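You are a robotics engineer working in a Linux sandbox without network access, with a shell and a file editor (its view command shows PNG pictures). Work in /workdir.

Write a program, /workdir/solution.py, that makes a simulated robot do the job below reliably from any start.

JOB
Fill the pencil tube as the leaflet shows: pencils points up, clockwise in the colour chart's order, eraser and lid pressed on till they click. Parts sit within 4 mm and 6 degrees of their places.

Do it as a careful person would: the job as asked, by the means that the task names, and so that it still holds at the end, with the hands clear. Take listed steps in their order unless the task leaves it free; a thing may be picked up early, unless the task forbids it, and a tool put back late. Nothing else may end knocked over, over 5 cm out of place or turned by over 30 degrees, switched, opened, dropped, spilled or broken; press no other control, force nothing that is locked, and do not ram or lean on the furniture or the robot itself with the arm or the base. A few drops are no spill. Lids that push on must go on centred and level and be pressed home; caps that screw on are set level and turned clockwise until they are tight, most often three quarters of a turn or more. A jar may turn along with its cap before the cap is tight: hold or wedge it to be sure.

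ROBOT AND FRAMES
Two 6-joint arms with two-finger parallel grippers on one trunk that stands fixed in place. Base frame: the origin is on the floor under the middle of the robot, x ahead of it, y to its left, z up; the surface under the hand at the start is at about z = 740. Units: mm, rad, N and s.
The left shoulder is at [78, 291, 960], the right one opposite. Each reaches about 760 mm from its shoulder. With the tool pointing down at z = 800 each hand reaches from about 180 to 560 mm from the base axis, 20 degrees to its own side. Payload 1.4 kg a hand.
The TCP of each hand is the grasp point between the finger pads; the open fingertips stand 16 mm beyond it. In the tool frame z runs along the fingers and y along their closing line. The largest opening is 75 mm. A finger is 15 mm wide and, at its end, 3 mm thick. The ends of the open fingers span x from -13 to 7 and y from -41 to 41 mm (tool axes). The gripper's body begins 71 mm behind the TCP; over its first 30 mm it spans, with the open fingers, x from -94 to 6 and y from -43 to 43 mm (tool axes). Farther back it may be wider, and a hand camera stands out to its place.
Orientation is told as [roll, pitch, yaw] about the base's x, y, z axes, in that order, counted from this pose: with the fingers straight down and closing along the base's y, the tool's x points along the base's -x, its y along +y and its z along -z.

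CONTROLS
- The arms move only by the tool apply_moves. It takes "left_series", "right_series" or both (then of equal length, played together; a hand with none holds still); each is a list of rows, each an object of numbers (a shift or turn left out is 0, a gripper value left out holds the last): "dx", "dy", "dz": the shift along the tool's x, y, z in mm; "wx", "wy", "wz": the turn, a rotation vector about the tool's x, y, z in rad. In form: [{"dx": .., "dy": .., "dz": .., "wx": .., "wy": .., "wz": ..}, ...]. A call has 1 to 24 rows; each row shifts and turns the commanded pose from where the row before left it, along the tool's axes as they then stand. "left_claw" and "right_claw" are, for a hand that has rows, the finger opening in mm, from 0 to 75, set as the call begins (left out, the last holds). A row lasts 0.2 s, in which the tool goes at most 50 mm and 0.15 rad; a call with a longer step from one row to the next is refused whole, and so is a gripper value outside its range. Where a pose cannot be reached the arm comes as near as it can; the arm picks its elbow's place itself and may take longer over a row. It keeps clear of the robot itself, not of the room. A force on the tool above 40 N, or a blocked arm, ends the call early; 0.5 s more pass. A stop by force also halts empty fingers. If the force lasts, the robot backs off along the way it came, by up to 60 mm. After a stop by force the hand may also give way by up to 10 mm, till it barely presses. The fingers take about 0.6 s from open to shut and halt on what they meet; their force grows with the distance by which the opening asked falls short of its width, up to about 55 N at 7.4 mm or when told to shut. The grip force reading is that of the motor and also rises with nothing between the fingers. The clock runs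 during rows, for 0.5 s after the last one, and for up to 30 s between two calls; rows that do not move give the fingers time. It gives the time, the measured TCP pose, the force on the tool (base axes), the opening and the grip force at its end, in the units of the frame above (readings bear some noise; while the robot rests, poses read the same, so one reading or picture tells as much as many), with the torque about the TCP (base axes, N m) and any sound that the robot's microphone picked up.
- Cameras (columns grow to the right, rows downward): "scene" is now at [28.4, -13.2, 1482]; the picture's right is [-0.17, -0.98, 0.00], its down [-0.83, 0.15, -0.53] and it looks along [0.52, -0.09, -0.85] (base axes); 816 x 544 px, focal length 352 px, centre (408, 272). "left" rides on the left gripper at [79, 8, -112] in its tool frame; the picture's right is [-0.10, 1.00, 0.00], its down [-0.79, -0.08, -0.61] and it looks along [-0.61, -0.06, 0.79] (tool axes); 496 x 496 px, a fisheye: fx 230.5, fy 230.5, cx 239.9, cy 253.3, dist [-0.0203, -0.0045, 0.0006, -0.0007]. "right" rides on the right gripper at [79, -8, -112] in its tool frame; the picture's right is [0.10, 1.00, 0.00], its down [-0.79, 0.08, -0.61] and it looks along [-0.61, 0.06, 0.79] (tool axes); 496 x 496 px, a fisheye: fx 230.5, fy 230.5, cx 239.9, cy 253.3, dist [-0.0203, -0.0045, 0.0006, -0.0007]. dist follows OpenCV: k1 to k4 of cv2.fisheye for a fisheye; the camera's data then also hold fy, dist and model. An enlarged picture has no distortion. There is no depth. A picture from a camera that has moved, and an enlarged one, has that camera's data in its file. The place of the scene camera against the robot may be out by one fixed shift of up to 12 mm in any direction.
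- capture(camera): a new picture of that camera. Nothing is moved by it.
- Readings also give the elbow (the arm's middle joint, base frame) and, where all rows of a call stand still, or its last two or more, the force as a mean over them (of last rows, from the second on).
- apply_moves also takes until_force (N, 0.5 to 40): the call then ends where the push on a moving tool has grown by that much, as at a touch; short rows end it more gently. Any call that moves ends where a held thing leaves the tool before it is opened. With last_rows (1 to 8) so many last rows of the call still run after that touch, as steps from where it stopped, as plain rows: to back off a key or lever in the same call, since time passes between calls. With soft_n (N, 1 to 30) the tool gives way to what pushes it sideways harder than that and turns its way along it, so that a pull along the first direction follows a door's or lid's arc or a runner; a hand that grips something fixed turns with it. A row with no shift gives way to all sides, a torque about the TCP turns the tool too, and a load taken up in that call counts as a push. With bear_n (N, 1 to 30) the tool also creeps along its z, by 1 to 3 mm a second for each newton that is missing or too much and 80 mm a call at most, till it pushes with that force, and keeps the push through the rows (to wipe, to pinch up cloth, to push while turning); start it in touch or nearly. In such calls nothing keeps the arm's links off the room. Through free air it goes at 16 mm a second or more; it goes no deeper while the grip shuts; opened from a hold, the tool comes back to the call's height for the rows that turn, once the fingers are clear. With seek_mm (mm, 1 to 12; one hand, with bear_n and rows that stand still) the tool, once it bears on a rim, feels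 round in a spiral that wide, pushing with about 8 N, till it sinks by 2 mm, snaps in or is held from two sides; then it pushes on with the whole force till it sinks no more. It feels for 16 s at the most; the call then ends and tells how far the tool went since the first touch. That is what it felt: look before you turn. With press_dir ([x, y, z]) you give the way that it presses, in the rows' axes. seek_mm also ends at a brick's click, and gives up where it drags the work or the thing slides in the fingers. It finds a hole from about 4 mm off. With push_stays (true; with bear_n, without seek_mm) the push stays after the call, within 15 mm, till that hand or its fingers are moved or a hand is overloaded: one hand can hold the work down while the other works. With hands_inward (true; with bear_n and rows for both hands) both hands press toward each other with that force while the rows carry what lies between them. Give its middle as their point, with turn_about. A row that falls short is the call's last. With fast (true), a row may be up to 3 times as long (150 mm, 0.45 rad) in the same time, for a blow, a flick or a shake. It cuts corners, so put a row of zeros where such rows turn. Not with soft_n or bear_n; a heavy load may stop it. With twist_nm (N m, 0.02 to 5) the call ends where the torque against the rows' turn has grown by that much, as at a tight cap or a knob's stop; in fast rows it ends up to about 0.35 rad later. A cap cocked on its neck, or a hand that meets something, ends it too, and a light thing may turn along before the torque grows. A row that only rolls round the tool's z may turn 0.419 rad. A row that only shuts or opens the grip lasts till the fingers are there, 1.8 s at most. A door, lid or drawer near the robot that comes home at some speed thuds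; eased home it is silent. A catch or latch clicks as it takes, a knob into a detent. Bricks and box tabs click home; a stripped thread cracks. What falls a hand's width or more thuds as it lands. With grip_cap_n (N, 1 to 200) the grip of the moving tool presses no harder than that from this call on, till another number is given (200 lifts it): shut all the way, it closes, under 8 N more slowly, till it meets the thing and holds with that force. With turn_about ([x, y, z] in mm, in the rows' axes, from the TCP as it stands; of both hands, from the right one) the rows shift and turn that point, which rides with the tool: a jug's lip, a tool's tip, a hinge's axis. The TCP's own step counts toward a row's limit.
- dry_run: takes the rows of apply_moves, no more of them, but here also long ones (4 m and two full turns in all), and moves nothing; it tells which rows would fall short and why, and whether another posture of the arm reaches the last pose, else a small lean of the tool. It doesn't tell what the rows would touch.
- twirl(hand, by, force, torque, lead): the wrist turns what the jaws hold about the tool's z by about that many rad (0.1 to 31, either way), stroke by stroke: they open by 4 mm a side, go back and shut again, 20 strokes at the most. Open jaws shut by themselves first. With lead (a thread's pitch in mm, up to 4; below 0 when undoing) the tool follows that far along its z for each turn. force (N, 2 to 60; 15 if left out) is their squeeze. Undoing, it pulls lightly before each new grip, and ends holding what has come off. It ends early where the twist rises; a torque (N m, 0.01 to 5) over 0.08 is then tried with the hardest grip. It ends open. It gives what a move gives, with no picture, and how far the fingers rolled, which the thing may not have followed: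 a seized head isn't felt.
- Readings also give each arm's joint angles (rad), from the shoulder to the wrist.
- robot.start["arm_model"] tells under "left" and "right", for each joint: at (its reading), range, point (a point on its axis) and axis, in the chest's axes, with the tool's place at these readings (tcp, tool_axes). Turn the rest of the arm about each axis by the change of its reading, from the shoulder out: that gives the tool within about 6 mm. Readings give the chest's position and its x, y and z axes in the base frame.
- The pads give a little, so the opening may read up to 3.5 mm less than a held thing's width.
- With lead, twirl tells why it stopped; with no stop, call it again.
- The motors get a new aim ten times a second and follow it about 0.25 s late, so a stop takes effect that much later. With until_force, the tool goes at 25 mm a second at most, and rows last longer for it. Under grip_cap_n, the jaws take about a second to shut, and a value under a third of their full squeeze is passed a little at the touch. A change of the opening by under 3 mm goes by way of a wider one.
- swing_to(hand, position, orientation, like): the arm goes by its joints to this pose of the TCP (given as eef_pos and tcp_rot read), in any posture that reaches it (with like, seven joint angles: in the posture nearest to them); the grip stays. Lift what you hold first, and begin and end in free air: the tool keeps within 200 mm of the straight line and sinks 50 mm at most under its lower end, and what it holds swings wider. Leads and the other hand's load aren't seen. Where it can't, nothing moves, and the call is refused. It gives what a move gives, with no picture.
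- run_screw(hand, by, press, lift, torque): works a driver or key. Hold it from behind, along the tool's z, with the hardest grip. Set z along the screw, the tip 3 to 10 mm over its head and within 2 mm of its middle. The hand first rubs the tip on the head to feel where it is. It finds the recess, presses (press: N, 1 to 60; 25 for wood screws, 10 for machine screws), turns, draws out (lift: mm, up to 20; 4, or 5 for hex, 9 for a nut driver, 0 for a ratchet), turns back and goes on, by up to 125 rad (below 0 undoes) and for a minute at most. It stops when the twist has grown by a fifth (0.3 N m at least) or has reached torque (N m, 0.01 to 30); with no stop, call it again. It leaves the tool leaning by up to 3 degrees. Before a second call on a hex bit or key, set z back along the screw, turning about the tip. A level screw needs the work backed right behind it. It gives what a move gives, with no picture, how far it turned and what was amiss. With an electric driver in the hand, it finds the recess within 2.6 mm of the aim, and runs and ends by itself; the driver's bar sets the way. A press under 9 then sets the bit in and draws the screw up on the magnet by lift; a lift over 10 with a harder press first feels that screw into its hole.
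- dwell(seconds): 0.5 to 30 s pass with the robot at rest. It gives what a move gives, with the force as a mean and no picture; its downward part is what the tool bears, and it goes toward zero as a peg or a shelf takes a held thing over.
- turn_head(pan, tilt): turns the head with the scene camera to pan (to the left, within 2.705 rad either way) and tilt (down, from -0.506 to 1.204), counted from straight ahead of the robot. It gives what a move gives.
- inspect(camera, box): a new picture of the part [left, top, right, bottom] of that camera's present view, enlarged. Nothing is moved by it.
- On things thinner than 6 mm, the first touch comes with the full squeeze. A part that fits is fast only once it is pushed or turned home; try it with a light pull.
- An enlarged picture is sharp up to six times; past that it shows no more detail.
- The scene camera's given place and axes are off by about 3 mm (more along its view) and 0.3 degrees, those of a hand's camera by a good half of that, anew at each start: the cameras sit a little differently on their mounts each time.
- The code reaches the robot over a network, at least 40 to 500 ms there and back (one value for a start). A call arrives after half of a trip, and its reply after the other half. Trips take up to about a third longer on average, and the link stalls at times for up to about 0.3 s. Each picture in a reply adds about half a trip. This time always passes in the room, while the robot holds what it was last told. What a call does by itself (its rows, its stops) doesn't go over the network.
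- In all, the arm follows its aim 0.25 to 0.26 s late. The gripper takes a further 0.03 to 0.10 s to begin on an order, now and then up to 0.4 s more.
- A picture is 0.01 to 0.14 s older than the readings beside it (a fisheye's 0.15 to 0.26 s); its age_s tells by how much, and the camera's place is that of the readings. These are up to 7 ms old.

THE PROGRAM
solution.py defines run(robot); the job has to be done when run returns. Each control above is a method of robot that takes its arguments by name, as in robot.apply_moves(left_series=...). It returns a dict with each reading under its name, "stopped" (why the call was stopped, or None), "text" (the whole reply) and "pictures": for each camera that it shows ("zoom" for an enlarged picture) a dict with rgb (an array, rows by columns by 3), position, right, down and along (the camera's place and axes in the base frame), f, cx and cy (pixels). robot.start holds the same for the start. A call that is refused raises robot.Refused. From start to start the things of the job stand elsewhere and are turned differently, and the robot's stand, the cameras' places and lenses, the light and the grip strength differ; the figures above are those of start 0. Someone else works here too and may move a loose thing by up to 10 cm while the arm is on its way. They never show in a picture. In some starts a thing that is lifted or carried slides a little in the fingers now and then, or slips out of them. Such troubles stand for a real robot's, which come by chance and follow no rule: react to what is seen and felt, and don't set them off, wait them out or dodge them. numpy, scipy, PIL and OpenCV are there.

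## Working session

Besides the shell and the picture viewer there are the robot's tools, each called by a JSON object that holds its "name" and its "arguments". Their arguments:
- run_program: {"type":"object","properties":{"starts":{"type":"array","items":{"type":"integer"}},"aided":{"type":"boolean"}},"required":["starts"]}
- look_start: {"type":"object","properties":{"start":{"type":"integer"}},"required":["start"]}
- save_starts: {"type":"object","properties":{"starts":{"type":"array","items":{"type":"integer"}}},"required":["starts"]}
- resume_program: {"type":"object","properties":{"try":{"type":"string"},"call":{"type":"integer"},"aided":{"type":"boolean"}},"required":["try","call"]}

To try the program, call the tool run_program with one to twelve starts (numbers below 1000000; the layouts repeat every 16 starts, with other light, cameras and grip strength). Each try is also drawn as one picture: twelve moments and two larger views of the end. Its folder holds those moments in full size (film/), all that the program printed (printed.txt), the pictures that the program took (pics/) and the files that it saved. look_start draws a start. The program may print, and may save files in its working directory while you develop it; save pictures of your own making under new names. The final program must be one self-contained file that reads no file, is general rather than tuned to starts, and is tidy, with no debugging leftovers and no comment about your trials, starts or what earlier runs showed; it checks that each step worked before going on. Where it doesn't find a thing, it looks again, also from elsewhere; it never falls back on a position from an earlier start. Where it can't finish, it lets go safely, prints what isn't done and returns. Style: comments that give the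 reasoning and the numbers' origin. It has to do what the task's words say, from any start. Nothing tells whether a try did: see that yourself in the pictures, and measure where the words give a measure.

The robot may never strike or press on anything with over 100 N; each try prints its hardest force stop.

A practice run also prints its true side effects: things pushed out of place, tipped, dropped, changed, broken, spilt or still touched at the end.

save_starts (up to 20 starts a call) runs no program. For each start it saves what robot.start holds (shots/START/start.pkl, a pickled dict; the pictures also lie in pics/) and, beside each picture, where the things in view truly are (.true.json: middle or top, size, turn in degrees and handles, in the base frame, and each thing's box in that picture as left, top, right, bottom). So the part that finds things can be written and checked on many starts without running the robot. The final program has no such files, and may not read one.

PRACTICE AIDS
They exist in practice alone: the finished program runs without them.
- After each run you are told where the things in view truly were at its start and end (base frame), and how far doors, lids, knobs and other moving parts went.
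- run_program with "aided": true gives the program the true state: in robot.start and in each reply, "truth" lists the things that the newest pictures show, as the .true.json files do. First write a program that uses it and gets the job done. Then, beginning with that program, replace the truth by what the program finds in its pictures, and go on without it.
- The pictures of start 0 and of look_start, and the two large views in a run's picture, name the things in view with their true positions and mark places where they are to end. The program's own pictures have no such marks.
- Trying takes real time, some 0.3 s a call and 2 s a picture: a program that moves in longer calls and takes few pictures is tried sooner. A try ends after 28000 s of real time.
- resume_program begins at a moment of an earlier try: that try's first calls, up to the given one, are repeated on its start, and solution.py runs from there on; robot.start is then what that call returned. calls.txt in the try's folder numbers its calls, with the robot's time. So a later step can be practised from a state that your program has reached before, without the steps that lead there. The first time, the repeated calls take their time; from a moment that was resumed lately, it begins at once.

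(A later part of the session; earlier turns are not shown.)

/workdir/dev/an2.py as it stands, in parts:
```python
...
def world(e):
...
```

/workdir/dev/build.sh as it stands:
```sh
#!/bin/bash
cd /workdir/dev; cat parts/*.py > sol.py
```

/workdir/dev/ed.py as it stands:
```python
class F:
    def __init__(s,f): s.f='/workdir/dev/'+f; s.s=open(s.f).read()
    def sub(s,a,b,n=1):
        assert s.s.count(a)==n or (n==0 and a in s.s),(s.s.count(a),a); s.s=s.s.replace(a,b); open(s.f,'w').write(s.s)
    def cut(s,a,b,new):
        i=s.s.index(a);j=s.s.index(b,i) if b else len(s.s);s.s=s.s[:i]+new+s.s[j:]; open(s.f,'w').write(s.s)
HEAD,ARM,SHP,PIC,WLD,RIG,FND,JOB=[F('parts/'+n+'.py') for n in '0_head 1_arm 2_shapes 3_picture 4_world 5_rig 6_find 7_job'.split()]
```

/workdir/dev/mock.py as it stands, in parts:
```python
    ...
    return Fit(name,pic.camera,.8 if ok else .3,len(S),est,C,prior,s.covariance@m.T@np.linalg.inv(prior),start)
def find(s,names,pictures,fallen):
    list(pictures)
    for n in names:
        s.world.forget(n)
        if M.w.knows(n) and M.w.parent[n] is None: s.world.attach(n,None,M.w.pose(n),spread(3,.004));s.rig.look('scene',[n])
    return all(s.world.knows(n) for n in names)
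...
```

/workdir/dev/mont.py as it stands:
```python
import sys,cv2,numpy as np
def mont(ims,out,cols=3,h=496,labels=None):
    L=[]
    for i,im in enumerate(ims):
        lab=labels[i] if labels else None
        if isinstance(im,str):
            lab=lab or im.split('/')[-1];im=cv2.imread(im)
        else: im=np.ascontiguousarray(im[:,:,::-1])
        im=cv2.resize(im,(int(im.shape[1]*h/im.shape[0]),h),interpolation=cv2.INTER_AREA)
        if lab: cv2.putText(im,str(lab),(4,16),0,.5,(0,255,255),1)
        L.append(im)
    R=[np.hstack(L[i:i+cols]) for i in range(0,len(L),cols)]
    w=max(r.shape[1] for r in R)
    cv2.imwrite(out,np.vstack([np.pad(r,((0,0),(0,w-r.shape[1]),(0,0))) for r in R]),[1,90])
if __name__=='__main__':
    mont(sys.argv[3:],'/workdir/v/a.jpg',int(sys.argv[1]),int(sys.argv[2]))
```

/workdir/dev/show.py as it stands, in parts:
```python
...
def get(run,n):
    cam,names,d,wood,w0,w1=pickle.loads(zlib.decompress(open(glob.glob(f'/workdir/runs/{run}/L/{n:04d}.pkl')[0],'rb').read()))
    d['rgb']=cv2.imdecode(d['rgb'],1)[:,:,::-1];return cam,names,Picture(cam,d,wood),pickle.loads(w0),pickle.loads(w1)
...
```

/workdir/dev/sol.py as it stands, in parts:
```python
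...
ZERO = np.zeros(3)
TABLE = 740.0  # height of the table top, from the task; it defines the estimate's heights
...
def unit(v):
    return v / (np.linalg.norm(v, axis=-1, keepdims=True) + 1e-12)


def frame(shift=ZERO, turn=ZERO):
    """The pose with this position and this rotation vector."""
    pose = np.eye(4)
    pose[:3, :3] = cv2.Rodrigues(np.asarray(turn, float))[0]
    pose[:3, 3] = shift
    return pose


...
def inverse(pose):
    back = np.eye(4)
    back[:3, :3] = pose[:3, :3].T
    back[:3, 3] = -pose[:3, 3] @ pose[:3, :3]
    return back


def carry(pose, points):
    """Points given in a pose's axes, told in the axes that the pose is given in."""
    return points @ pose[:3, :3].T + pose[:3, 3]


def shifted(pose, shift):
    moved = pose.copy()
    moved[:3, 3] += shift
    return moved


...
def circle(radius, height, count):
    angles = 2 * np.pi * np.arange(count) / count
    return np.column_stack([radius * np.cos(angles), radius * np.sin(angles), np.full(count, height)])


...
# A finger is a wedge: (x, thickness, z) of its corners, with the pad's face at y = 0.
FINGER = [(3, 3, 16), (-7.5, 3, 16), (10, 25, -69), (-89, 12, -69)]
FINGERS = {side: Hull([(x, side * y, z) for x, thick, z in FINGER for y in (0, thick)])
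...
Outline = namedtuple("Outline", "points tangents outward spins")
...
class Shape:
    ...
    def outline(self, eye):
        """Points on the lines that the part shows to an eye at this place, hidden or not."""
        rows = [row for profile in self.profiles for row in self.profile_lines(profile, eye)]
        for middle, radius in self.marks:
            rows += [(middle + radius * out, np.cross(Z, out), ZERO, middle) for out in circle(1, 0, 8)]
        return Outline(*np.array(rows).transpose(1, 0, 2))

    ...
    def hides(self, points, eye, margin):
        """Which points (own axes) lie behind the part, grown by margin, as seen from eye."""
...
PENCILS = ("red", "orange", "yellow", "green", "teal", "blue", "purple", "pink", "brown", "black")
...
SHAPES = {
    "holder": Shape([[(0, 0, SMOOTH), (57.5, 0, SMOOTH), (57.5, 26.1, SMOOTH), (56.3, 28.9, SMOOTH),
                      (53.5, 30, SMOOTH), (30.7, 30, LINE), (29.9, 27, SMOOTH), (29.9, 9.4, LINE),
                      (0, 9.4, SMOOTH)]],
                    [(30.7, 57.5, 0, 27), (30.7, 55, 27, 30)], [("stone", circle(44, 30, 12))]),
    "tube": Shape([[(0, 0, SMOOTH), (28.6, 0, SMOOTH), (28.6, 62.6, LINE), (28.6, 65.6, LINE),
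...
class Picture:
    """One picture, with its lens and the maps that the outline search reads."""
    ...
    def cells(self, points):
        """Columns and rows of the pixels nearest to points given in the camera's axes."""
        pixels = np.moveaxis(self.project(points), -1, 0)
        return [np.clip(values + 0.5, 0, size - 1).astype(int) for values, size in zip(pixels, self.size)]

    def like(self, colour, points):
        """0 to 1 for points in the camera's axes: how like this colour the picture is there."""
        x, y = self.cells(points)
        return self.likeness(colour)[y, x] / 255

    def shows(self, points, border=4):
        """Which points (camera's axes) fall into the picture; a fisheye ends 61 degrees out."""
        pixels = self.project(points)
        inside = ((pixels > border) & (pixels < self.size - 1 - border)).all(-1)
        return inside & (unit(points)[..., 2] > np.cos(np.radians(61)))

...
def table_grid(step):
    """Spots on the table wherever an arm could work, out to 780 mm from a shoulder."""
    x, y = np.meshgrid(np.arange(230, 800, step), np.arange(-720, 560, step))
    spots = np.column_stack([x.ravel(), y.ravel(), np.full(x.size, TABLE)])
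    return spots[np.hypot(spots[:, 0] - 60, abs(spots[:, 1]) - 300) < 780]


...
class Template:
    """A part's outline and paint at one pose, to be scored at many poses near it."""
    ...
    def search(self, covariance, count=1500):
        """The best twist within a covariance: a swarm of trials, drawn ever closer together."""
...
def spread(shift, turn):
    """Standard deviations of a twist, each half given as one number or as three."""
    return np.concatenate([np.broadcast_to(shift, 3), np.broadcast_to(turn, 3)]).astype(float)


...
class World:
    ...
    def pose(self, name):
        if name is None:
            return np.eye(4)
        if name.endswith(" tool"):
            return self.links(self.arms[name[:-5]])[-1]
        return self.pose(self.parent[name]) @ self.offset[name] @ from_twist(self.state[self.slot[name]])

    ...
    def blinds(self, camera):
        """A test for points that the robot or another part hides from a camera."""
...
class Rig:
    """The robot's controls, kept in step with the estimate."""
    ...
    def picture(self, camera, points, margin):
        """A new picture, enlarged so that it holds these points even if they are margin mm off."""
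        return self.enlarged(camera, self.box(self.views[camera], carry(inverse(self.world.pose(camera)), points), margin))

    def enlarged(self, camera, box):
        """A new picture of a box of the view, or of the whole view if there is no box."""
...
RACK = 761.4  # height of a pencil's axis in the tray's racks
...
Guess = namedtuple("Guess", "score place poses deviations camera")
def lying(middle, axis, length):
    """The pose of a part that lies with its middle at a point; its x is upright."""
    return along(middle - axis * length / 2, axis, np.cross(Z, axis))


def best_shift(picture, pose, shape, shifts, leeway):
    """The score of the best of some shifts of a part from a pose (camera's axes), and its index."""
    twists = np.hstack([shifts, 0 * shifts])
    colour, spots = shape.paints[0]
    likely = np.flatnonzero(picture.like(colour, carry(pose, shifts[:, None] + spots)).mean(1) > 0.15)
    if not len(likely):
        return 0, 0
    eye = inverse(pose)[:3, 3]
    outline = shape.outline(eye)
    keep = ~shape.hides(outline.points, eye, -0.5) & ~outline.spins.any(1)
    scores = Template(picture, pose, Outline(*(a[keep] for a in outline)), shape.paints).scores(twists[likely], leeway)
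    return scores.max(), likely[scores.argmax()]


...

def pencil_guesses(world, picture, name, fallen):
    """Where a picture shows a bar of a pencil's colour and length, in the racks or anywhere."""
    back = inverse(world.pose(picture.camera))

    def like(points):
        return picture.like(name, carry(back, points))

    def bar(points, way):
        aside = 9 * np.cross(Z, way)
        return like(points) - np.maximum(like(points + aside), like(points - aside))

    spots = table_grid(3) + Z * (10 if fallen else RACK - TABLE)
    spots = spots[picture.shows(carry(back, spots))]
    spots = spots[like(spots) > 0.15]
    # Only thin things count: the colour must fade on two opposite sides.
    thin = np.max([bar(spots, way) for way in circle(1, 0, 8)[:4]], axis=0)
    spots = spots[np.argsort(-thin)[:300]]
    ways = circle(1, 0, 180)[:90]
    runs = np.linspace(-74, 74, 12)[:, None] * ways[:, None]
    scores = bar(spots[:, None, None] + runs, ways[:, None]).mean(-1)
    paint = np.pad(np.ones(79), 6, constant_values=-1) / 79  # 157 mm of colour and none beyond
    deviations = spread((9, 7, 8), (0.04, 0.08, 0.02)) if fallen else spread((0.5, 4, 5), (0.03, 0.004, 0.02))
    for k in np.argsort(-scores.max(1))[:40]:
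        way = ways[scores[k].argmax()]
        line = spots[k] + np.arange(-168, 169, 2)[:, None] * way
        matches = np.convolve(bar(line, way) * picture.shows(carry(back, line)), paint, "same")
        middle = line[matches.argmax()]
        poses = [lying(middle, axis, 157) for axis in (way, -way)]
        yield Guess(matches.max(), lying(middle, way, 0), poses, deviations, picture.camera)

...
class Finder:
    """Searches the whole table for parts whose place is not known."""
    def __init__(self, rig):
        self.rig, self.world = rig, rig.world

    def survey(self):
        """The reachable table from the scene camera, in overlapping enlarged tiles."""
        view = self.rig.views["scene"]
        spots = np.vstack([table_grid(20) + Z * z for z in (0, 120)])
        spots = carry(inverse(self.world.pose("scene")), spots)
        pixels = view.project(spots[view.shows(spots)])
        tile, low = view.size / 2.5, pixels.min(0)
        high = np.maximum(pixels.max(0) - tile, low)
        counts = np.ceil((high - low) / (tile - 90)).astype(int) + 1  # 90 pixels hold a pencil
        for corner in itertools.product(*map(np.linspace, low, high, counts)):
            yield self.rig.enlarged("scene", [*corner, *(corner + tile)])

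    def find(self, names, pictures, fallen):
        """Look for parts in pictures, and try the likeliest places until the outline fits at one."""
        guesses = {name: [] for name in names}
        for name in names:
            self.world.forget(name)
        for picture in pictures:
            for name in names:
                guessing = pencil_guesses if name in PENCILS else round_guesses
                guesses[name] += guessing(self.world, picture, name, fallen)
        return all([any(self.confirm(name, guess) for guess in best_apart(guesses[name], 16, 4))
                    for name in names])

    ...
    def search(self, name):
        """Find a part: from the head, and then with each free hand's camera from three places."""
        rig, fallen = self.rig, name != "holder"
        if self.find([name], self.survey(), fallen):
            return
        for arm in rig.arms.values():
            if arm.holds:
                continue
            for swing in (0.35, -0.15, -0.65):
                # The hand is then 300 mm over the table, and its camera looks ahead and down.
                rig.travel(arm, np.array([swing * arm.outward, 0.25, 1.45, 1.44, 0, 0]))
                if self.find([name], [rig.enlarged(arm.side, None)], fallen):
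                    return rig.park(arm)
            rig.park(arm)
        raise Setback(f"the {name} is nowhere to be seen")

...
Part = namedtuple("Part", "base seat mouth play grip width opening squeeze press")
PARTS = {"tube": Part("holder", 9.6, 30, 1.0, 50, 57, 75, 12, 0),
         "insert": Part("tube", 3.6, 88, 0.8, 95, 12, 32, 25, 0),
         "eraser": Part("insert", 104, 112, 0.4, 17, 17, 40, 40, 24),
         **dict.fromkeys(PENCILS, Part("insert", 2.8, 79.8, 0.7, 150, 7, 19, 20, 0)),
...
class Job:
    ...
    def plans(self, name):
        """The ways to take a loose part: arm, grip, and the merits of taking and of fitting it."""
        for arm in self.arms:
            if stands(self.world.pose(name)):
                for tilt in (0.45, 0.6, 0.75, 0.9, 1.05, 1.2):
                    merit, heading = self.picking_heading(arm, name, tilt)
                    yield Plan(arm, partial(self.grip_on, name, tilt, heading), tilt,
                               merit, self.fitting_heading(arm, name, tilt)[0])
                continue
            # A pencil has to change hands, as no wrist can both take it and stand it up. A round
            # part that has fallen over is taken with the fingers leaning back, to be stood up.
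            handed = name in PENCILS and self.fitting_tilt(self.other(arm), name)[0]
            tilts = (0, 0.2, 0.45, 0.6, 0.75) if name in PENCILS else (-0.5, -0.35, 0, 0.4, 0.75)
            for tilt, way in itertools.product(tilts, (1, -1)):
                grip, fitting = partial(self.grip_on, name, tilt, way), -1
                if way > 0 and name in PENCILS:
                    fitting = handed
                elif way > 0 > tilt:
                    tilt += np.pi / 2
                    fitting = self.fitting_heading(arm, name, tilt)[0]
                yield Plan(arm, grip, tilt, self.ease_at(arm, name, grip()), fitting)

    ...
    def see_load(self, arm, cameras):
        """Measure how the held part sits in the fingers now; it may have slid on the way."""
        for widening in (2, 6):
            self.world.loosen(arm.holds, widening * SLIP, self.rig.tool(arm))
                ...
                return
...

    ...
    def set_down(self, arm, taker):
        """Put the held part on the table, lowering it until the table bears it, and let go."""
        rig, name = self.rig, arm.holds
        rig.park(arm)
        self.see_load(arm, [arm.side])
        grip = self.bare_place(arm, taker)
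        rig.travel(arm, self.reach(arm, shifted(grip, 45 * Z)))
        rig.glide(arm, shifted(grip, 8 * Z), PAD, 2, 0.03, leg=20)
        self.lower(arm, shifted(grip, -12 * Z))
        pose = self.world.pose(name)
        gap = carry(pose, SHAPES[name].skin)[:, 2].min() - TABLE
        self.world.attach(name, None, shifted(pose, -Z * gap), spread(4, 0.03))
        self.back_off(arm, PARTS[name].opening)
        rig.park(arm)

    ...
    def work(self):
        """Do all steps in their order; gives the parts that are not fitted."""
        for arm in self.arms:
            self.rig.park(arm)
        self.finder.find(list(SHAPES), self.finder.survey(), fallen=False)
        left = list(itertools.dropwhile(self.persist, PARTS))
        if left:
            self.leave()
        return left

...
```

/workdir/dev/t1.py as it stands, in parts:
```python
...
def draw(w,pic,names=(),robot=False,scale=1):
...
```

View /workdir/runs/022_start0/film.png

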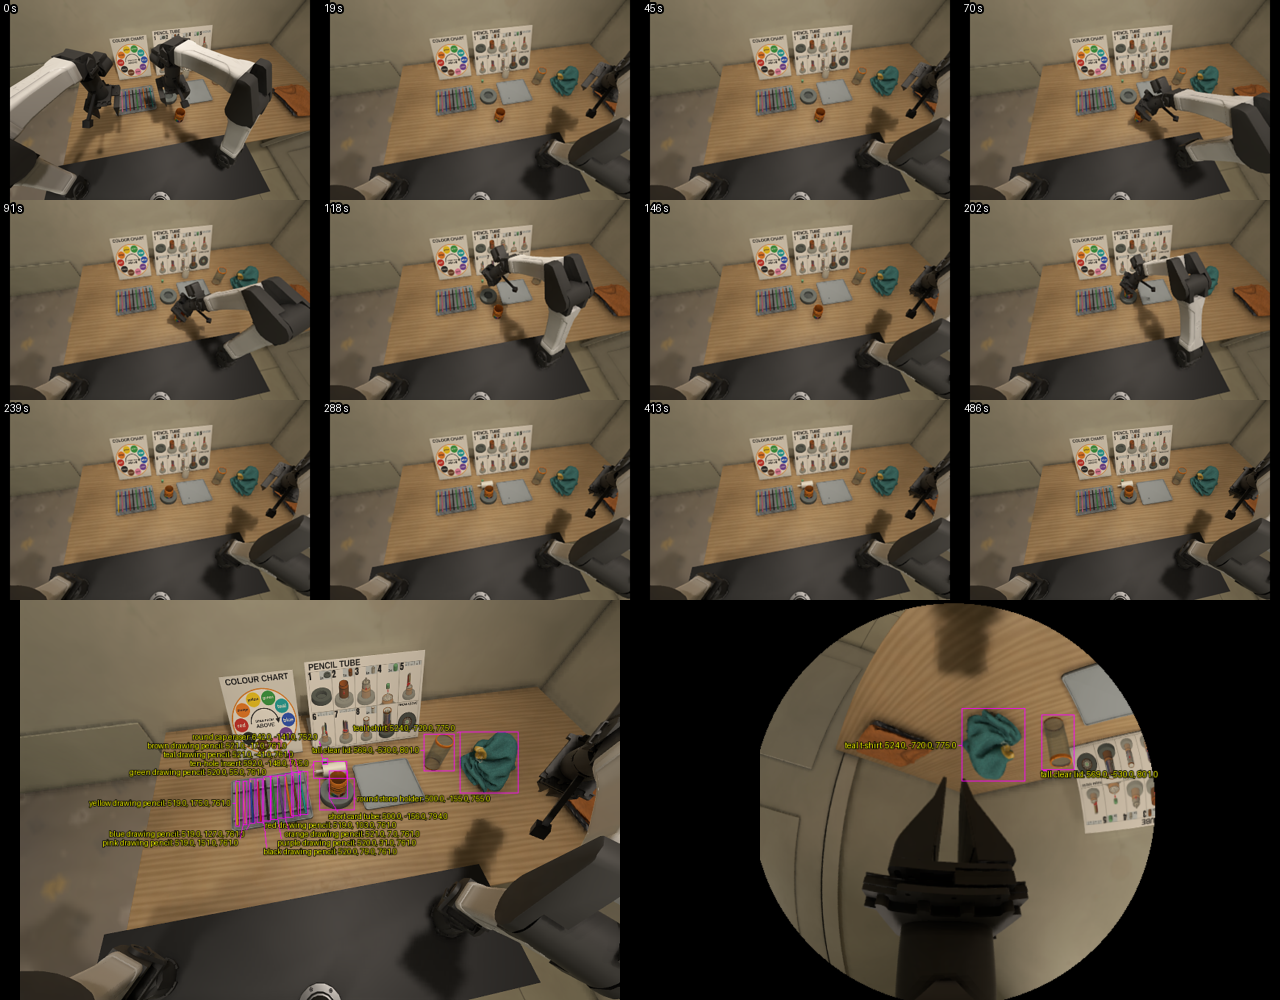

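```bash
cd /workdir/runs; seg(){ awk -v a=$2 -v b=$3 '$1+0>=a && $1+0<=b' $1/log.txt | cut -c1-170; }; seg 022_start1 126 140;  seg 022_start1 189 210; echo; seg 022_start15 101 113; cd ../dev; cat show.py | head -30; python show.py 022_0 33 154 022_1 130 208 022_15 110 022_4 133
```

```text
126 CONFIRM insert True g0.90 [ 387.4 -211.1  766.4]
126 == take insert 32
127 TRAVEL right t=425.0 to [ 322.9 -242.5  877.9] room 0.61 w32.1 
128 LOOK right f764 insert:q0.78/171 d3.2  T[-4  7 -1]
129  sr 6.0 -4.1 -5.8 -24.0 > -3.1 -1.0 0.5 r -4 11 1 
130  sr 6.0 -7.1 -6.8 -23.5 > -0.2 -1.5 0.3 r -2 6 -1 
131 LOOK right f754 insert:q0.81/169 d2.3  T[-5  7 -1]
132  sr 2.5 -6.5 -7.4 -36.0 > 0.0 -0.4 -0.7 r 1 4 -1 
133 LOOK right f724 insert:q0.85/114 d0.6  T[-5  7  0]
134  sr 1.8 -5.2 -3.1 -24.8 > -5.2 -1.3 -13.3 r 5 10 -34 
135  sr 1.8 -5.2 -1.3 -13.3 > -4.7 -1.6 -12.9 r 3 9 -29 
136  sr 1.8 -4.7 -1.6 -12.9 > -3.1 -1.1 -12.2 r 4 6 -31 
137  sr 1.8 -3.1 -1.1 -12.2 > -2.7 -0.8 -12.0 r 4 5 -38 
138  sr 1.8 -2.7 -0.8 -12.0 > -2.4 -0.7 -11.9 r 5 4 -38 
139  sr 1.8 -2.4 -0.7 -11.9 > -2.4 -0.8 -11.8 r 5 4 -38 
139 PRINT insert: the right hand was held up
139 == recover
140 STOPPED stopped in row 1 (right hand): the held thing left the tool; the commanded pose is now the measured one
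189  sr 8.0 5.1 3.6 23.9 > -0.3 -1.0 -0.2 r -1 6 5 
190  sr 8.0 4.8 2.6 23.7 > 2.3 -0.1 2.0 r -12 -5 1 
191 TRAVEL right t=699.0 to [ 248.9 -549.  1053.8] room 0.74 w44.1 
193 LOOK scene f2076 holder:q0.83/93 d0.1  T[-7  7  0]
193 == fit insert
194 LOOK scene f2068 insert:q0.56/186 d3.4  T[-5  7  0]
194 == take insert 32
195 TRAVEL right t=707.5 to [ 325.  -238.2  821.3] room 0.77 w32.2 
196 LOOK right f721 insert:q0.62/162 d2.6  T[-6  7  0]
197  sr 2.5 0.4 -6.1 -27.6 > 11.1 2.8 11.5 r 12 -31 -21 
198  sr 2.5 11.1 2.8 11.5 > 1.2 0.7 0.6 r 6 -7 -25 
199 LOOK right f722 insert:q0.63/113 d1.6  T[-6  7  0]
200  sr 1.8 -2.9 -3.7 -22.8 > -5.6 1.9 -10.6 r 23 19 -67 
201  sr 1.8 -5.6 1.9 -10.6 > 9.0 3.5 8.3 r 21 -25 -63 
202  sr 1.8 9.0 3.5 8.3 > 0.2 0.1 0.4 r 5 1 -61 
203 LOOK right f685 insert:q0.31/96 d1.0  T[ 2 20  0]
204 CLAW right (0, 25) w10.7 grip 25.7 F[-0.5  1.1  0.6] 
205  sr 8.0 0.0 0.0 35.0 > 4.0 1.8 2.2 r 3 -9 -3 
205 == set_down
206 TRAVEL right t=727.2 to [ 250.1 -543.4 1054.6] room 0.74 w10.7 
208 LOOK right f484 insert:q0.27/41 d9.0 | [-517.6  -78.6  365. ] lean [301 679] sd [47.8 36.2 47.6] T[10 -2  6]
209 LOOK right f228 insert:q0.24/44 d47.3 | [-517.6  -78.6  365. ] lean [301 678] sd [51.7 36.2 48.5] T[10 -2  6]
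209 PRINT insert: the insert is not seen in the hand
209 == recover
210 CLAW right (0, 25) w10.7 grip 25.9 F[ 0.8  0.5 -3.4] 

101 LOOK scene f2137 tube:q0.91/138 d0.4 holder:q0.82/97 d0.1 | [ 0.7 -0.5 10.6] lean [-3  0] sd [0.4 0.3 0.4] T[ 6  6 -1]
101 == fit insert
102 LOOK scene f2137 insert:q0.88/186 d0.8  T[2 9 4]
102 == take insert 32
103 TRAVEL right t=229.8 to [ 458.2 -346.8  942.2] room 1.02 w31.3 
104 LOOK right f742 insert:q0.84/184 d5.3  T[3 9 3]
105  sr 6.0 17.6 4.4 -41.1 > 0.2 1.5 -0.4 r 1 1 0 
106 LOOK right f697 insert:q0.86/184 d1.3  T[4 9 3]
107  sr 2.5 11.9 0.9 -34.8 > -0.2 0.0 -0.5 r -3 3 -13 
108 LOOK right f625 insert:q0.87/182 d1.8  T[4 9 2]
109  sr 1.8 7.0 0.1 -23.0 > 1.8 -0.4 1.9 r -4 -9 -28 
110  sr 1.8 1.8 -0.4 1.9 > 0.4 0.2 0.8 r -1 -2 -31 
111 LOOK right f572 insert:q0.86/158 d1.6  T[4 9 2]
112 CLAW right (0, 25) w26.4 grip 21.5 F[ 1.3 -0.2  0.1] 
112 PRINT insert: the fingers shut to 26 mm on the insert
112 == recover
from t1 import *
import sys,zlib,glob
def get(run,n):
    cam,names,d,wood,w0,w1=pickle.loads(zlib.decompress(open(glob.glob(f'/workdir/runs/{run}/L/{n:04d}.pkl')[0],'rb').read()))
    d['rgb']=cv2.imdecode(d['rgb'],1)[:,:,::-1];return cam,names,Picture(cam,d,wood),pickle.loads(w0),pickle.loads(w1)
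if __name__=='__main__':
    ims=[];L=[]
    for a in sys.argv[1:]:
        if '_' in a: run=a.replace('_','_start');continue
        n=int(a.rstrip('r'));cam,names,pic,w0,w=get(run,n);im=draw(w,pic,[x for x in names if w.knows(x)],scale=2,robot=a[-1]=='r');L.append(f'{run} {n}')
        ims.append(im[:,(im.shape[1]-im.shape[0])//2:][:,:im.shape[0]])
    mont(ims,'/workdir/v/a.jpg',3 if len(ims)!=4 else 2,500 if len(ims)>4 else 600,L)Traceback (most recent call last):
  File "/workdir/dev/show.py", line 10, in <module>
    n=int(a.rstrip('r'));cam,names,pic,w0,w=get(run,n);im=draw(w,pic,[x for x in names if w.knows(x)],scale=2,robot=a[-1]=='r');L.append(f'{run} {n}')
                                            ~~~^^^^^^^
  File "/workdir/dev/show.py", line 4, in get
    cam,names,d,wood,w0,w1=pickle.loads(zlib.decompress(open(glob.glob(f'/workdir/runs/{run}/L/{n:04d}.pkl')[0],'rb').read()))
                                                             ~~~~~~~~~~~~~~~~~~~~~~~~~~~~~~~~~~~~~~~~~~~~~~~^^^
IndexError: list index out of range
```

View /workdir/v/a.jpg

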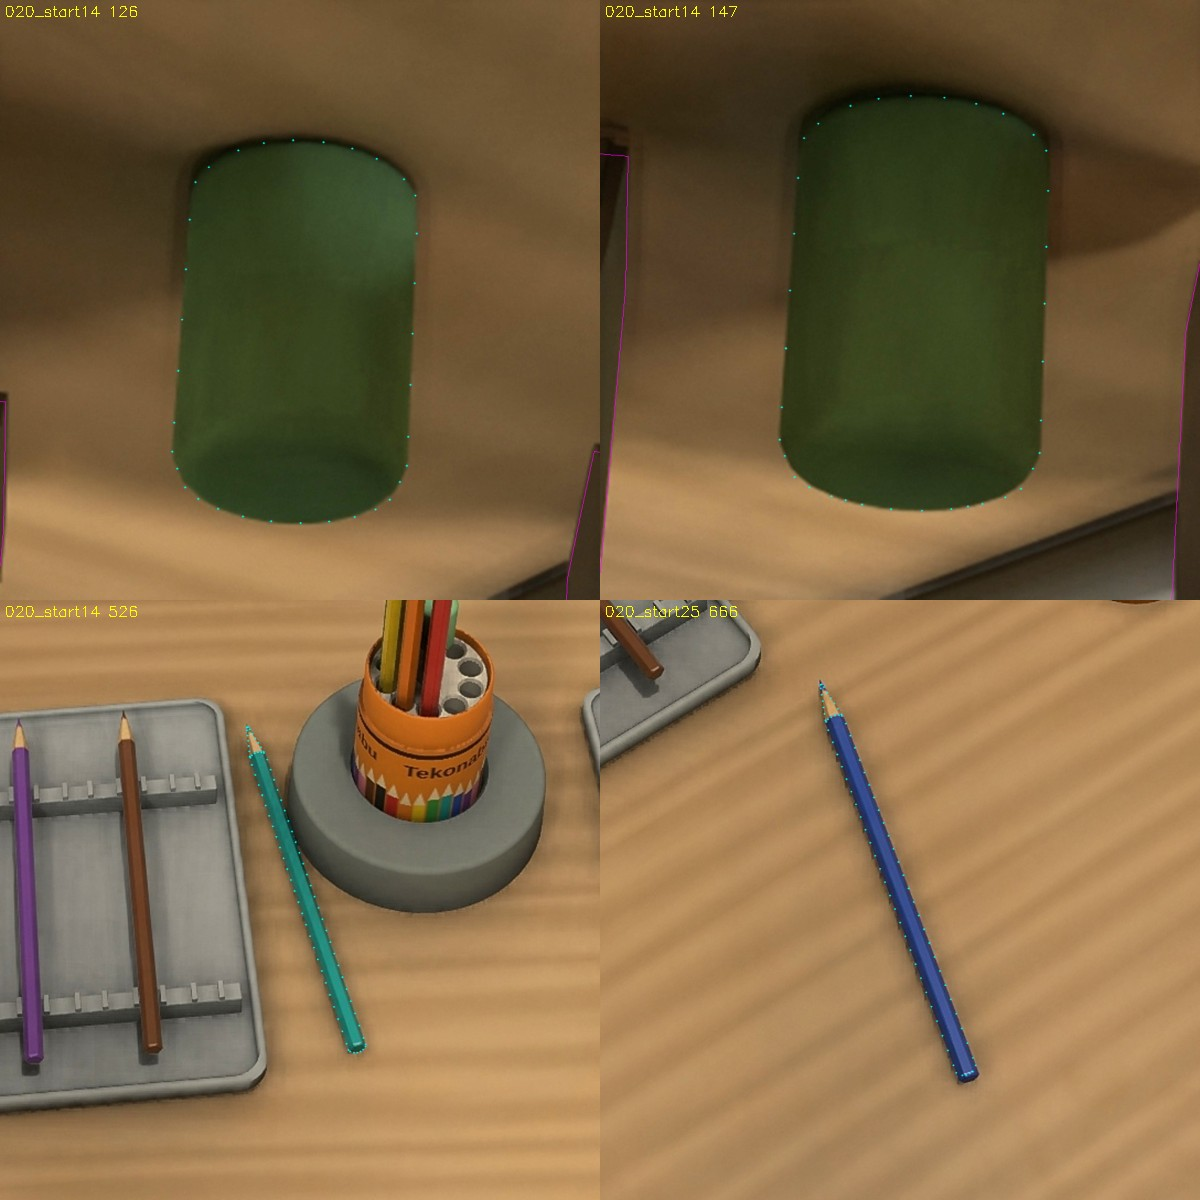

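```bash
cd /workdir/dev; python show.py 022_0 33r 154 022_1 133r 199r 208r 022_15 111r
```

```text
(no output)
```

View /workdir/v/a.jpg

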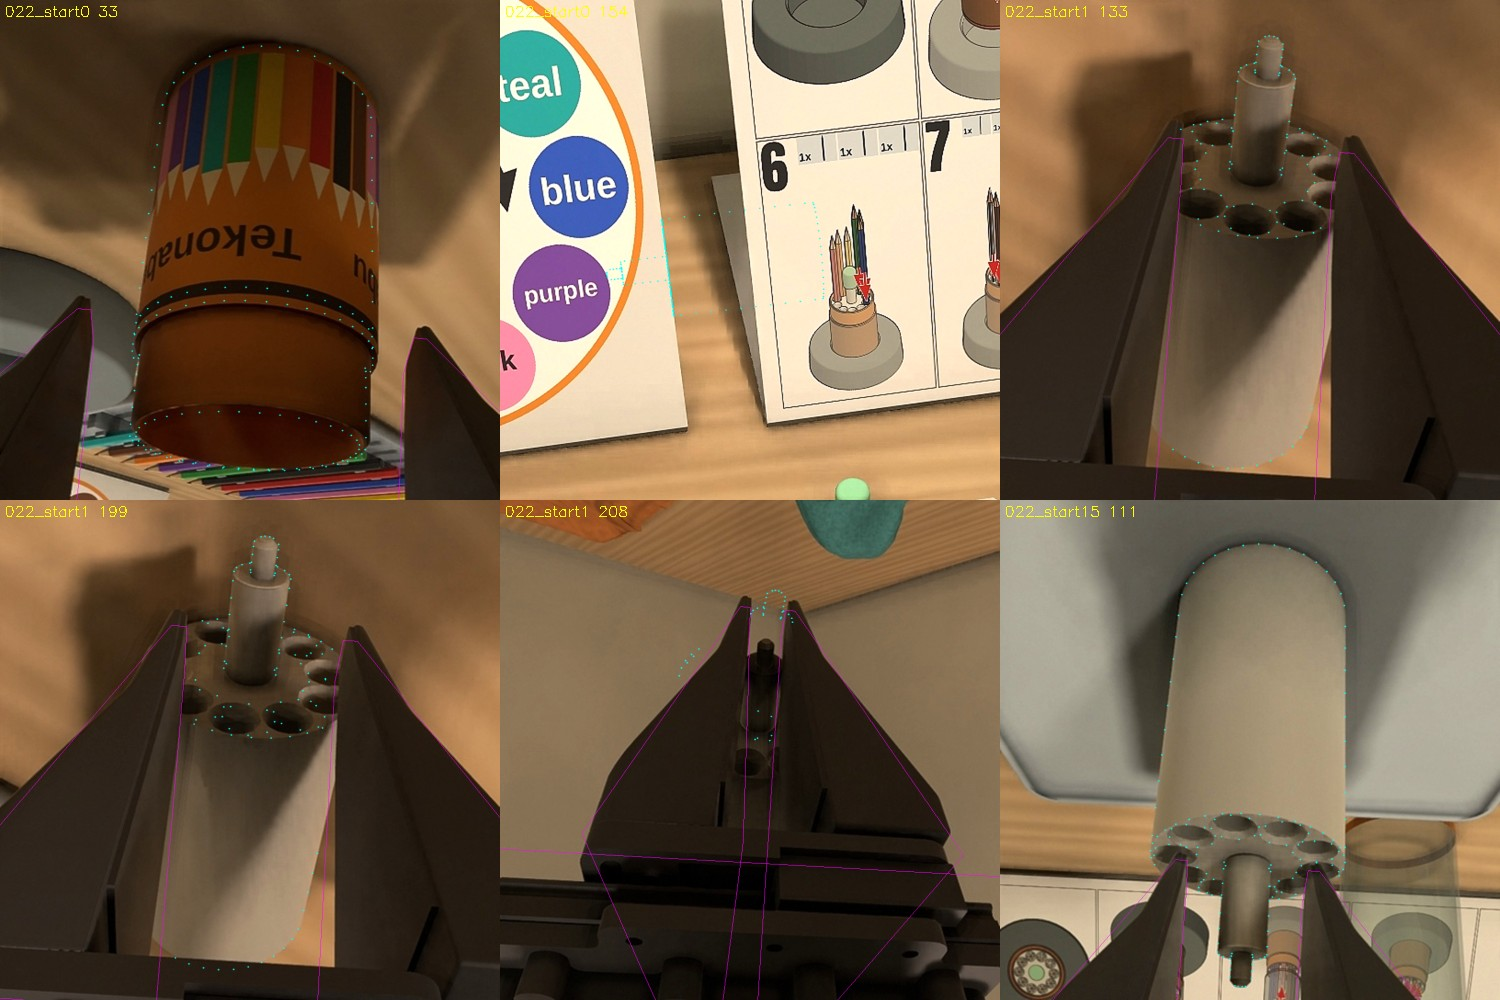

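```bash
cd /workdir/dev; ls ../runs/022_start0/pics | sed -n '1,400p' | tail -42 | grep png | tr '\n' ' '; sed -n 138,156p ../runs/022_start0/calls.txt | cut -c1-120; cat t1.py | head -30; grep -h "^wall" ../runs/022_start*/log.txt | cut -c1-400
```

```text
177_zoom.png 178_zoom.png 179_zoom.png 181_zoom.png 183_zoom.png 185_zoom.png 187_zoom.png 189_zoom.png 191_zoom.png 192_zoom.png 193_zoom.png 194_zoom.png 195_zoom.png 196_zoom.png 197_zoom.png 198_zoom.png 199_zoom.png 200_zoom.png 201_zoom.png 202_zoom.png 203_zoom.png 138 271.6 s apply_moves
139 276.8 s apply_moves
140 278.1 s apply_moves
141 279.5 s apply_moves
142 280.9 s apply_moves
143 282.1 s apply_moves
144 288.1 s apply_moves
145 289.1 s swing_to
146 289.4 s inspect
147 290.1 s inspect
148 290.8 s inspect
149 321.2 s inspect
150 351.7 s inspect
151 382.1 s inspect
152 412.6 s inspect
153 443.0 s inspect
154 473.5 s inspect
155 475.9 s inspect
156 476.5 s inspect
from sol import *
import pickle,json,time
from mont import mont
np.set_printoptions(precision=3,suppress=True,linewidth=200)
def draw(w,pic,names=(),robot=False,scale=1):
    im=cv2.resize(np.clip(pic.rgb*(170/pic.wood[0]),0,255).astype(np.uint8),None,fx=scale,fy=scale,interpolation=cv2.INTER_CUBIC);back=inverse(w.pose(pic.camera))
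    P=lambda p:tuple(((p+.5)*scale*16-8).astype(int).clip(-1e6,1e6).astype(int))
    if robot:
        for arm in w.arms.values():
            for T,h in w.pieces(arm):
                c=carry(back@T,h.skin)
                if c[:,2].min()>20: cv2.polylines(im,[cv2.convexHull((pic.project(c)*scale).astype(np.int32))],True,(255,0,255),1)
    hid=w.blinds(pic.camera)
    for n in names:
        T=w.relative(n,pic.camera);o,pa=w.visible(pic,n,T,hid)
        for p in pic.project(carry(T,o.points)): cv2.circle(im,P(p),17,(0,255,255),-1,cv2.LINE_AA,4)
    return im
if __name__=='__main__':
    ims=[]
    for s in(0,5):
        st=pickle.load(open(f'../shots/{s}/start.pkl','rb'))
        arms={k:Arm(k,st) for k in('left','right')};pics={k:Picture(k,v) for k,v in st['pictures'].items()}
        w=World(arms,pics);print({k:p.wood for k,p in pics.items()},w.offset['right'])
        ims+=[draw(w,pics[k],robot=True,scale=2) for k in('scene','right')]
    mont(ims,'../v/a.jpg',2,750)
wall 1546.188447713852 {'apply_moves': array([170.,  83.]), 'swing_to': array([6.8, 6. ]), 'inspect': array([338.7,  78. ])} cpu 600.737211491
wall 2108.9038202762604 {'apply_moves': array([275., 120.]), 'swing_to': array([11.9, 11. ]), 'inspect': array([463.9,  91. ]), 'capture': array([26.3, 11. ])} cpu 912.743594169
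wall 1525.1313829421997 {'apply_moves': array([174.7,  79. ]), 'swing_to': array([8.3, 6. ]), 'inspect': array([334.2,  75. ])} cpu 576.799964679
wall 4198.522988319397 {'apply_moves': array([261.9, 111. ]), 'swing_to': array([11.9,  9. ]), 'inspect': array([921.3, 104. ])} cpu 2539.137258347
```

```bash
cd /workdir/dev; cat > /tmp/e3.py <<'EOF'
from ed import *
ARM.sub('FINGER = [(3, 3, 16), (-7.5, 3, 16),','FINGER = [(6.5, 3, 16), (-7.5, 3, 16),')
JOB.sub('Part("tube", 3.6, 88, 0.8, 95,','Part("tube", 3.6, 88, 0.8, 99,')
JOB.sub('Part("insert", 104, 112, 0.4, 17,','Part("insert", 104, 112, 0.4, 19,')
SHP.sub('''        for middle, radius in self.marks:
            rows += [(middle + radius * out, np.cross(Z, out), ZERO, middle) for out in circle(1, 0, 8)]''','''        for middle, radius in self.marks:
            if unit(eye - middle)[2] > 0.15:  # edge on, any straight line would pass for them
                rows += [(middle + radius * out, np.cross(Z, out), ZERO, middle) for out in circle(1, 0, 8)]''')
FND.cut('def best_shift(','def pencil_guesses','''def best_shift(world, picture, name, pose, shifts, fresh):
    """The best of some shifts of a part from a pose, as its score and the shifted pose."""
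    shape, back = SHAPES[name], inverse(world.pose(picture.camera))
    colour, spots = shape.paints[0]
    spots = carry(pose, spots) + shifts[:, None]
    likely = picture.like(colour, carry(back, spots)).mean(1) > 0.15
    shifts = shifts[likely & (fresh(spots).mean(1) > 0.4) if fresh else likely]
    if not len(shifts):
        return 0, pose
    eye = inverse(back @ pose)[:3, 3]
    outline = shape.outline(eye)
    keep = ~shape.hides(outline.points, eye, -0.5) & ~outline.spins.any(1)
    template = Template(picture, back @ pose, Outline(*(a[keep] for a in outline)), shape.paints)
    scores = template.scores(np.hstack([shifts @ pose[:3, :3], 0 * shifts]), 2 if fresh else 1)
    return scores.max(), shifted(pose, shifts[scores.argmax()])


def round_guesses(world, picture, name, fresh):
    """The best-scoring place of a round part in each cell of the table that a picture shows."""
    back, hidden = inverse(world.pose(picture.camera)), world.blinds(picture.camera)
    shape, cell = SHAPES[name], 80
    rests, lean = [np.eye(4)], 0.003
    if fresh and name != "holder":
        ways = circle(1, 0, int(shape.height / 3) + 8)  # from one to the next, its ends move 8 mm at most
        rests, lean = rests + [lying(Z * shape.radius, way, shape.height) for way in ways], 0.02
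    # The holder stands on the table, which fixes all heights; the rest may be 6 mm up, in a tray.
    lift = 0 if name == "holder" else 3
    deviations = spread((6, 6, max(lift, 0.3)), (lean, lean, 0.1))
    turns = np.radians((0, 12, 24)) if shape.marks else [0]  # the holes repeat every 36 degrees
    for middle in table_grid(cell) + Z * lift:
        if not picture.shows(carry(back, middle), -40):
            continue
        pixel = np.linalg.norm(carry(back, middle)) / picture.focal
        step = max((4 if fresh else 2.5) * pixel, 2.0)
        steps = np.arange(-cell / 2, cell / 2 + step, step)
        shifts = np.array(list(itertools.product(steps, steps, [0])))
        trials = [best_shift(world, picture, name, shifted(rest, middle), shifts, fresh) for rest in rests]
        scores, poses = zip(*sorted(trials, key=lambda trial: -trial[0])[:5])
        place = carry(poses[0], Z * shape.height / 2)
        if scores[0] and not hidden(place[None], name)[0]:
            poses = [pose @ frame(turn=Z * turn) for pose in poses for turn in turns]
            yield Guess(scores[0], frame(place), poses, deviations, picture.camera)


''')
FND.sub('def pencil_guesses(world, picture, name, fallen):','def pencil_guesses(world, picture, name, fresh):')
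FND.sub('(10 if fallen else RACK - TABLE)','(10 if fresh else RACK - TABLE)')
FND.sub('if fallen else spread((0.5','if fresh else spread((0.5')
FND.sub('''    spots = spots[like(spots) > 0.15]
''','''    spots = spots[(like(spots) > 0.15) & (fresh(spots) if fresh else True)]
''')
FND.sub('''        self.rig, self.world = rig, rig.world
''','''        self.rig, self.world = rig, rig.world
        self.first_view = None

    def begin(self):
        """Find all parts as they are laid out, and keep the view for telling changes later."""
        self.first_view = self.rig.enlarged("scene", None)
        self.find(list(SHAPES), self.survey())

    def changes(self):
        """A test for points at which the head sees something else than it did at first."""
        view, back = self.rig.enlarged("scene", None), inverse(self.world.pose("scene"))
        gaps = np.linalg.norm(view.features - self.first_view.features, axis=-1)
        changed = cv2.dilate(cv2.blur(gaps, (2, 2)), np.ones((5, 5))) > 0.6
        return lambda points: changed.T[tuple(view.cells(carry(back, points)))]
''')
FND.sub('''    def find(self, names, pictures, fallen):
        """Look for parts in pictures, and try the likeliest places until the outline fits at one."""''','''    def find(self, names, pictures, fresh=None):
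        """Look for parts in pictures, and try the likeliest places until the outline fits at one.

        They are taken to be as laid out, unless fresh tells the points where they may have fallen.
        """''')
FND.sub('guessing(self.world, picture, name, fallen)','guessing(self.world, picture, name, fresh)')
FND.sub('''        rig, fallen = self.rig, name != "holder"
        if self.find([name], self.survey(), fallen):''','''        rig, tiles = self.rig, list(self.survey())
        if self.find([name], tiles, self.changes()) or self.find([name], tiles):''')
FND.sub('self.find([name], [rig.enlarged(arm.side, None)], fallen)','self.find([name], [rig.enlarged(arm.side, None)], lambda points: points[..., 2] > 0)')
JOB.sub('self.finder.find(list(SHAPES), self.finder.survey(), fallen=False)','self.finder.begin()')
JOB.sub('''            tilts = (0, 0.2, 0.45, 0.6, 0.75) if name in PENCILS else (-0.5, -0.35, 0, 0.4, 0.75)
            for tilt, way in itertools.product(tilts, (1, -1)):''','''            # In other grips than these the fingers' backs would meet the insert's wide body.
            for tilt, way in (itertools.product((0, 0.2, 0.45, 0.6, 0.75), (1, -1)) if name in PENCILS
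                              else ((-0.5, 1), (-0.35, 1), (0, 1), (0.2, 1), (0.8, -1), (0.95, -1))):''')
JOB.sub('''        self.see_load(arm, [arm.side])
        grip = self.bare_place''','''        with suppress(Setback):  # even unseen it has to be put down
            self.see_load(arm, [arm.side])
        grip = self.bare_place''')
M=F('mock.py')
M.sub('def find(s,names,pictures,fallen):','def find(s,names,pictures,fresh=None):')
EOF
PYTHONPATH=. python /tmp/e3.py; ./build.sh; cat > ts.py <<'EOF'
"""offline search test on a run's saved pictures: ts.py run name call"""
from show import *
import sol,os
from PIL import Image
run,name,n=sys.argv[1].replace('_','_start'),sys.argv[2],int(sys.argv[3])
fs=sorted(glob.glob(f'/workdir/runs/{run}/pics/*.png'));print(len(fs))
EOF
ls ../runs/022_start0/pics | head -20; cat ../runs/022_start0/pics/177_zoom.json | cut -c1-600; ls ../runs/022_start0/film
```

```text
000_left.json
000_left.png
000_right.json
000_right.png
000_scene.json
000_scene.png
007_zoom.json
007_zoom.png
008_zoom.json
008_zoom.png
009_zoom.json
009_zoom.png
011_zoom.json
011_zoom.png
013_zoom.json
013_zoom.png
014_zoom.json
014_zoom.png
016_zoom.json
016_zoom.png
{"position": [28.4, -13.2, 1482.0], "right": [-0.1744, -0.9847, 0.0], "down": [-0.8332, 0.1476, -0.5328], "along": [0.5247, -0.0929, -0.8462], "f": 2114.4, "cx": 264.0, "cy": 398.0, "age_s": 0.08}
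00_0s.png
01_19s.png
02_45s.png
03_70s.png
04_91s.png
05_118s.png
06_146s.png
07_202s.png
08_239s.png
09_288s.png
10_413s.png
11_486s.png
```

```bash
cd /workdir/dev; cat > ts.py <<'EOF'
"""offline search test on a run's saved pictures: ts.py run name confirmcall"""
from show import *
import sol,os
from PIL import Image
run,name,n=sys.argv[1].replace('_','_start'),sys.argv[2],int(sys.argv[3])
def load(f):
    d=json.load(open(f[:-3]+'json'));d['rgb']=np.array(Image.open(f).convert('RGB'));return d
fs=sorted(glob.glob(f'/workdir/runs/{run}/pics/*.png'));S=load(fs[2])
J=[(f,json.load(open(f[:-3]+'json'))) for f in fs if 'zoom' in f]
groups=[];last=False
for f,j in J:
    t=j['position']==S['position'] and abs(j['f']/S['f']-2.5)<.03
    if t and not last: groups.append([])
    if t: groups[-1].append(f)
    last=t
groups=[g for g in groups if len(g)>3];print([(os.path.basename(g[0]),len(g)) for g in groups])
def render(tiles,f,cx,cy):
    out=None
    for d in [S]+tiles:
        k=f/d['f'];M=np.array([[k,0,cx-k*d['cx']],[0,k,cy-k*d['cy']]]);src=cv2.GaussianBlur(d['rgb'],(0,0),.9) if k<.5 else d['rgb']
        im=cv2.warpAffine(src,M,(816,544),flags=cv2.INTER_CUBIC);m=cv2.warpAffine(np.ones((544,816),np.float32),M,(816,544))>.99
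        out=im if out is None else np.where(m[...,None],im,out)
    return {**S,'rgb':out,'f':f,'cx':cx,'cy':cy}
class R:
    def capture(s,camera): return {'pictures':{camera:render(s.t,S['f'],S['cx'],S['cy'])}}
    def inspect(s,camera,box):
        l,t,r,b=box;k=min(816/(r-l),544/(b-t));return {'pictures':{'zoom':render(s.t,S['f']*k,(S['cx']-(l+r)/2)*k+408,(S['cy']-(t+b)/2)*k+272)}}
w=get(run,n)[3];rig=Rig.__new__(Rig);rig.world=w;rig.robot=R();rig.views={'scene':Picture('scene',S)};rig.clicks=0;rig.arms={}
F=Finder(rig);rig.robot.t=[load(f) for f in groups[0]];F.first_view=rig.enlarged('scene',None);rig.robot.t=[load(f) for f in groups[int(sys.argv[4])]]
ims=[];o=F.confirm
def c(name,g):
    r=o(name,g);print('confirm',r,round(g.score,2),g.place[:3,3],w.pose(name)[:3,2] if r else '')
    if r: ims.append(draw(w,rig.picture('scene',carry(w.pose(name),SHAPES[name].skin),20),[name]))
    return r
F.confirm=c;t=time.time()
try: F.search(name)
except Setback as e: print(e)
print('t',time.time()-t)
v=rig.enlarged('scene',None);g=cv2.dilate(cv2.blur(np.linalg.norm(v.features-F.first_view.features,axis=-1),(2,2)),np.ones((5,5)))>.6
ims.append((v.rgb*np.where(g,1.3,.5)[...,None]).clip(0,255).astype(np.uint8));mont(ims,f'/workdir/v/{sys.argv[1]}.jpg',2,750)
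EOF
export OMP_NUM_THREADS=1; (python ts.py 022_0 insert 154 2 > /tmp/a 2>&1 & python ts.py 022_4 insert 124 2 > /tmp/b 2>&1; wait); cat /tmp/a /tmp/b
```

```text
[('007_zoom.png', 6), ('085_zoom.png', 6), ('178_zoom.png', 6)]
confirm True 0.87 [ 589.601 -145.536  767.8  ] [-0.006 -1.    -0.012]
t 59.33788704872131
[('007_zoom.png', 6), ('066_zoom.png', 6), ('145_zoom.png', 6), ('176_zoom.png', 6), ('205_zoom.png', 6), ('232_zoom.png', 6), ('260_zoom.png', 6)]
confirm True 0.9 [ 274.046 -347.863  767.8  ] [-0.879  0.477  0.006]
t 70.13205456733704
```

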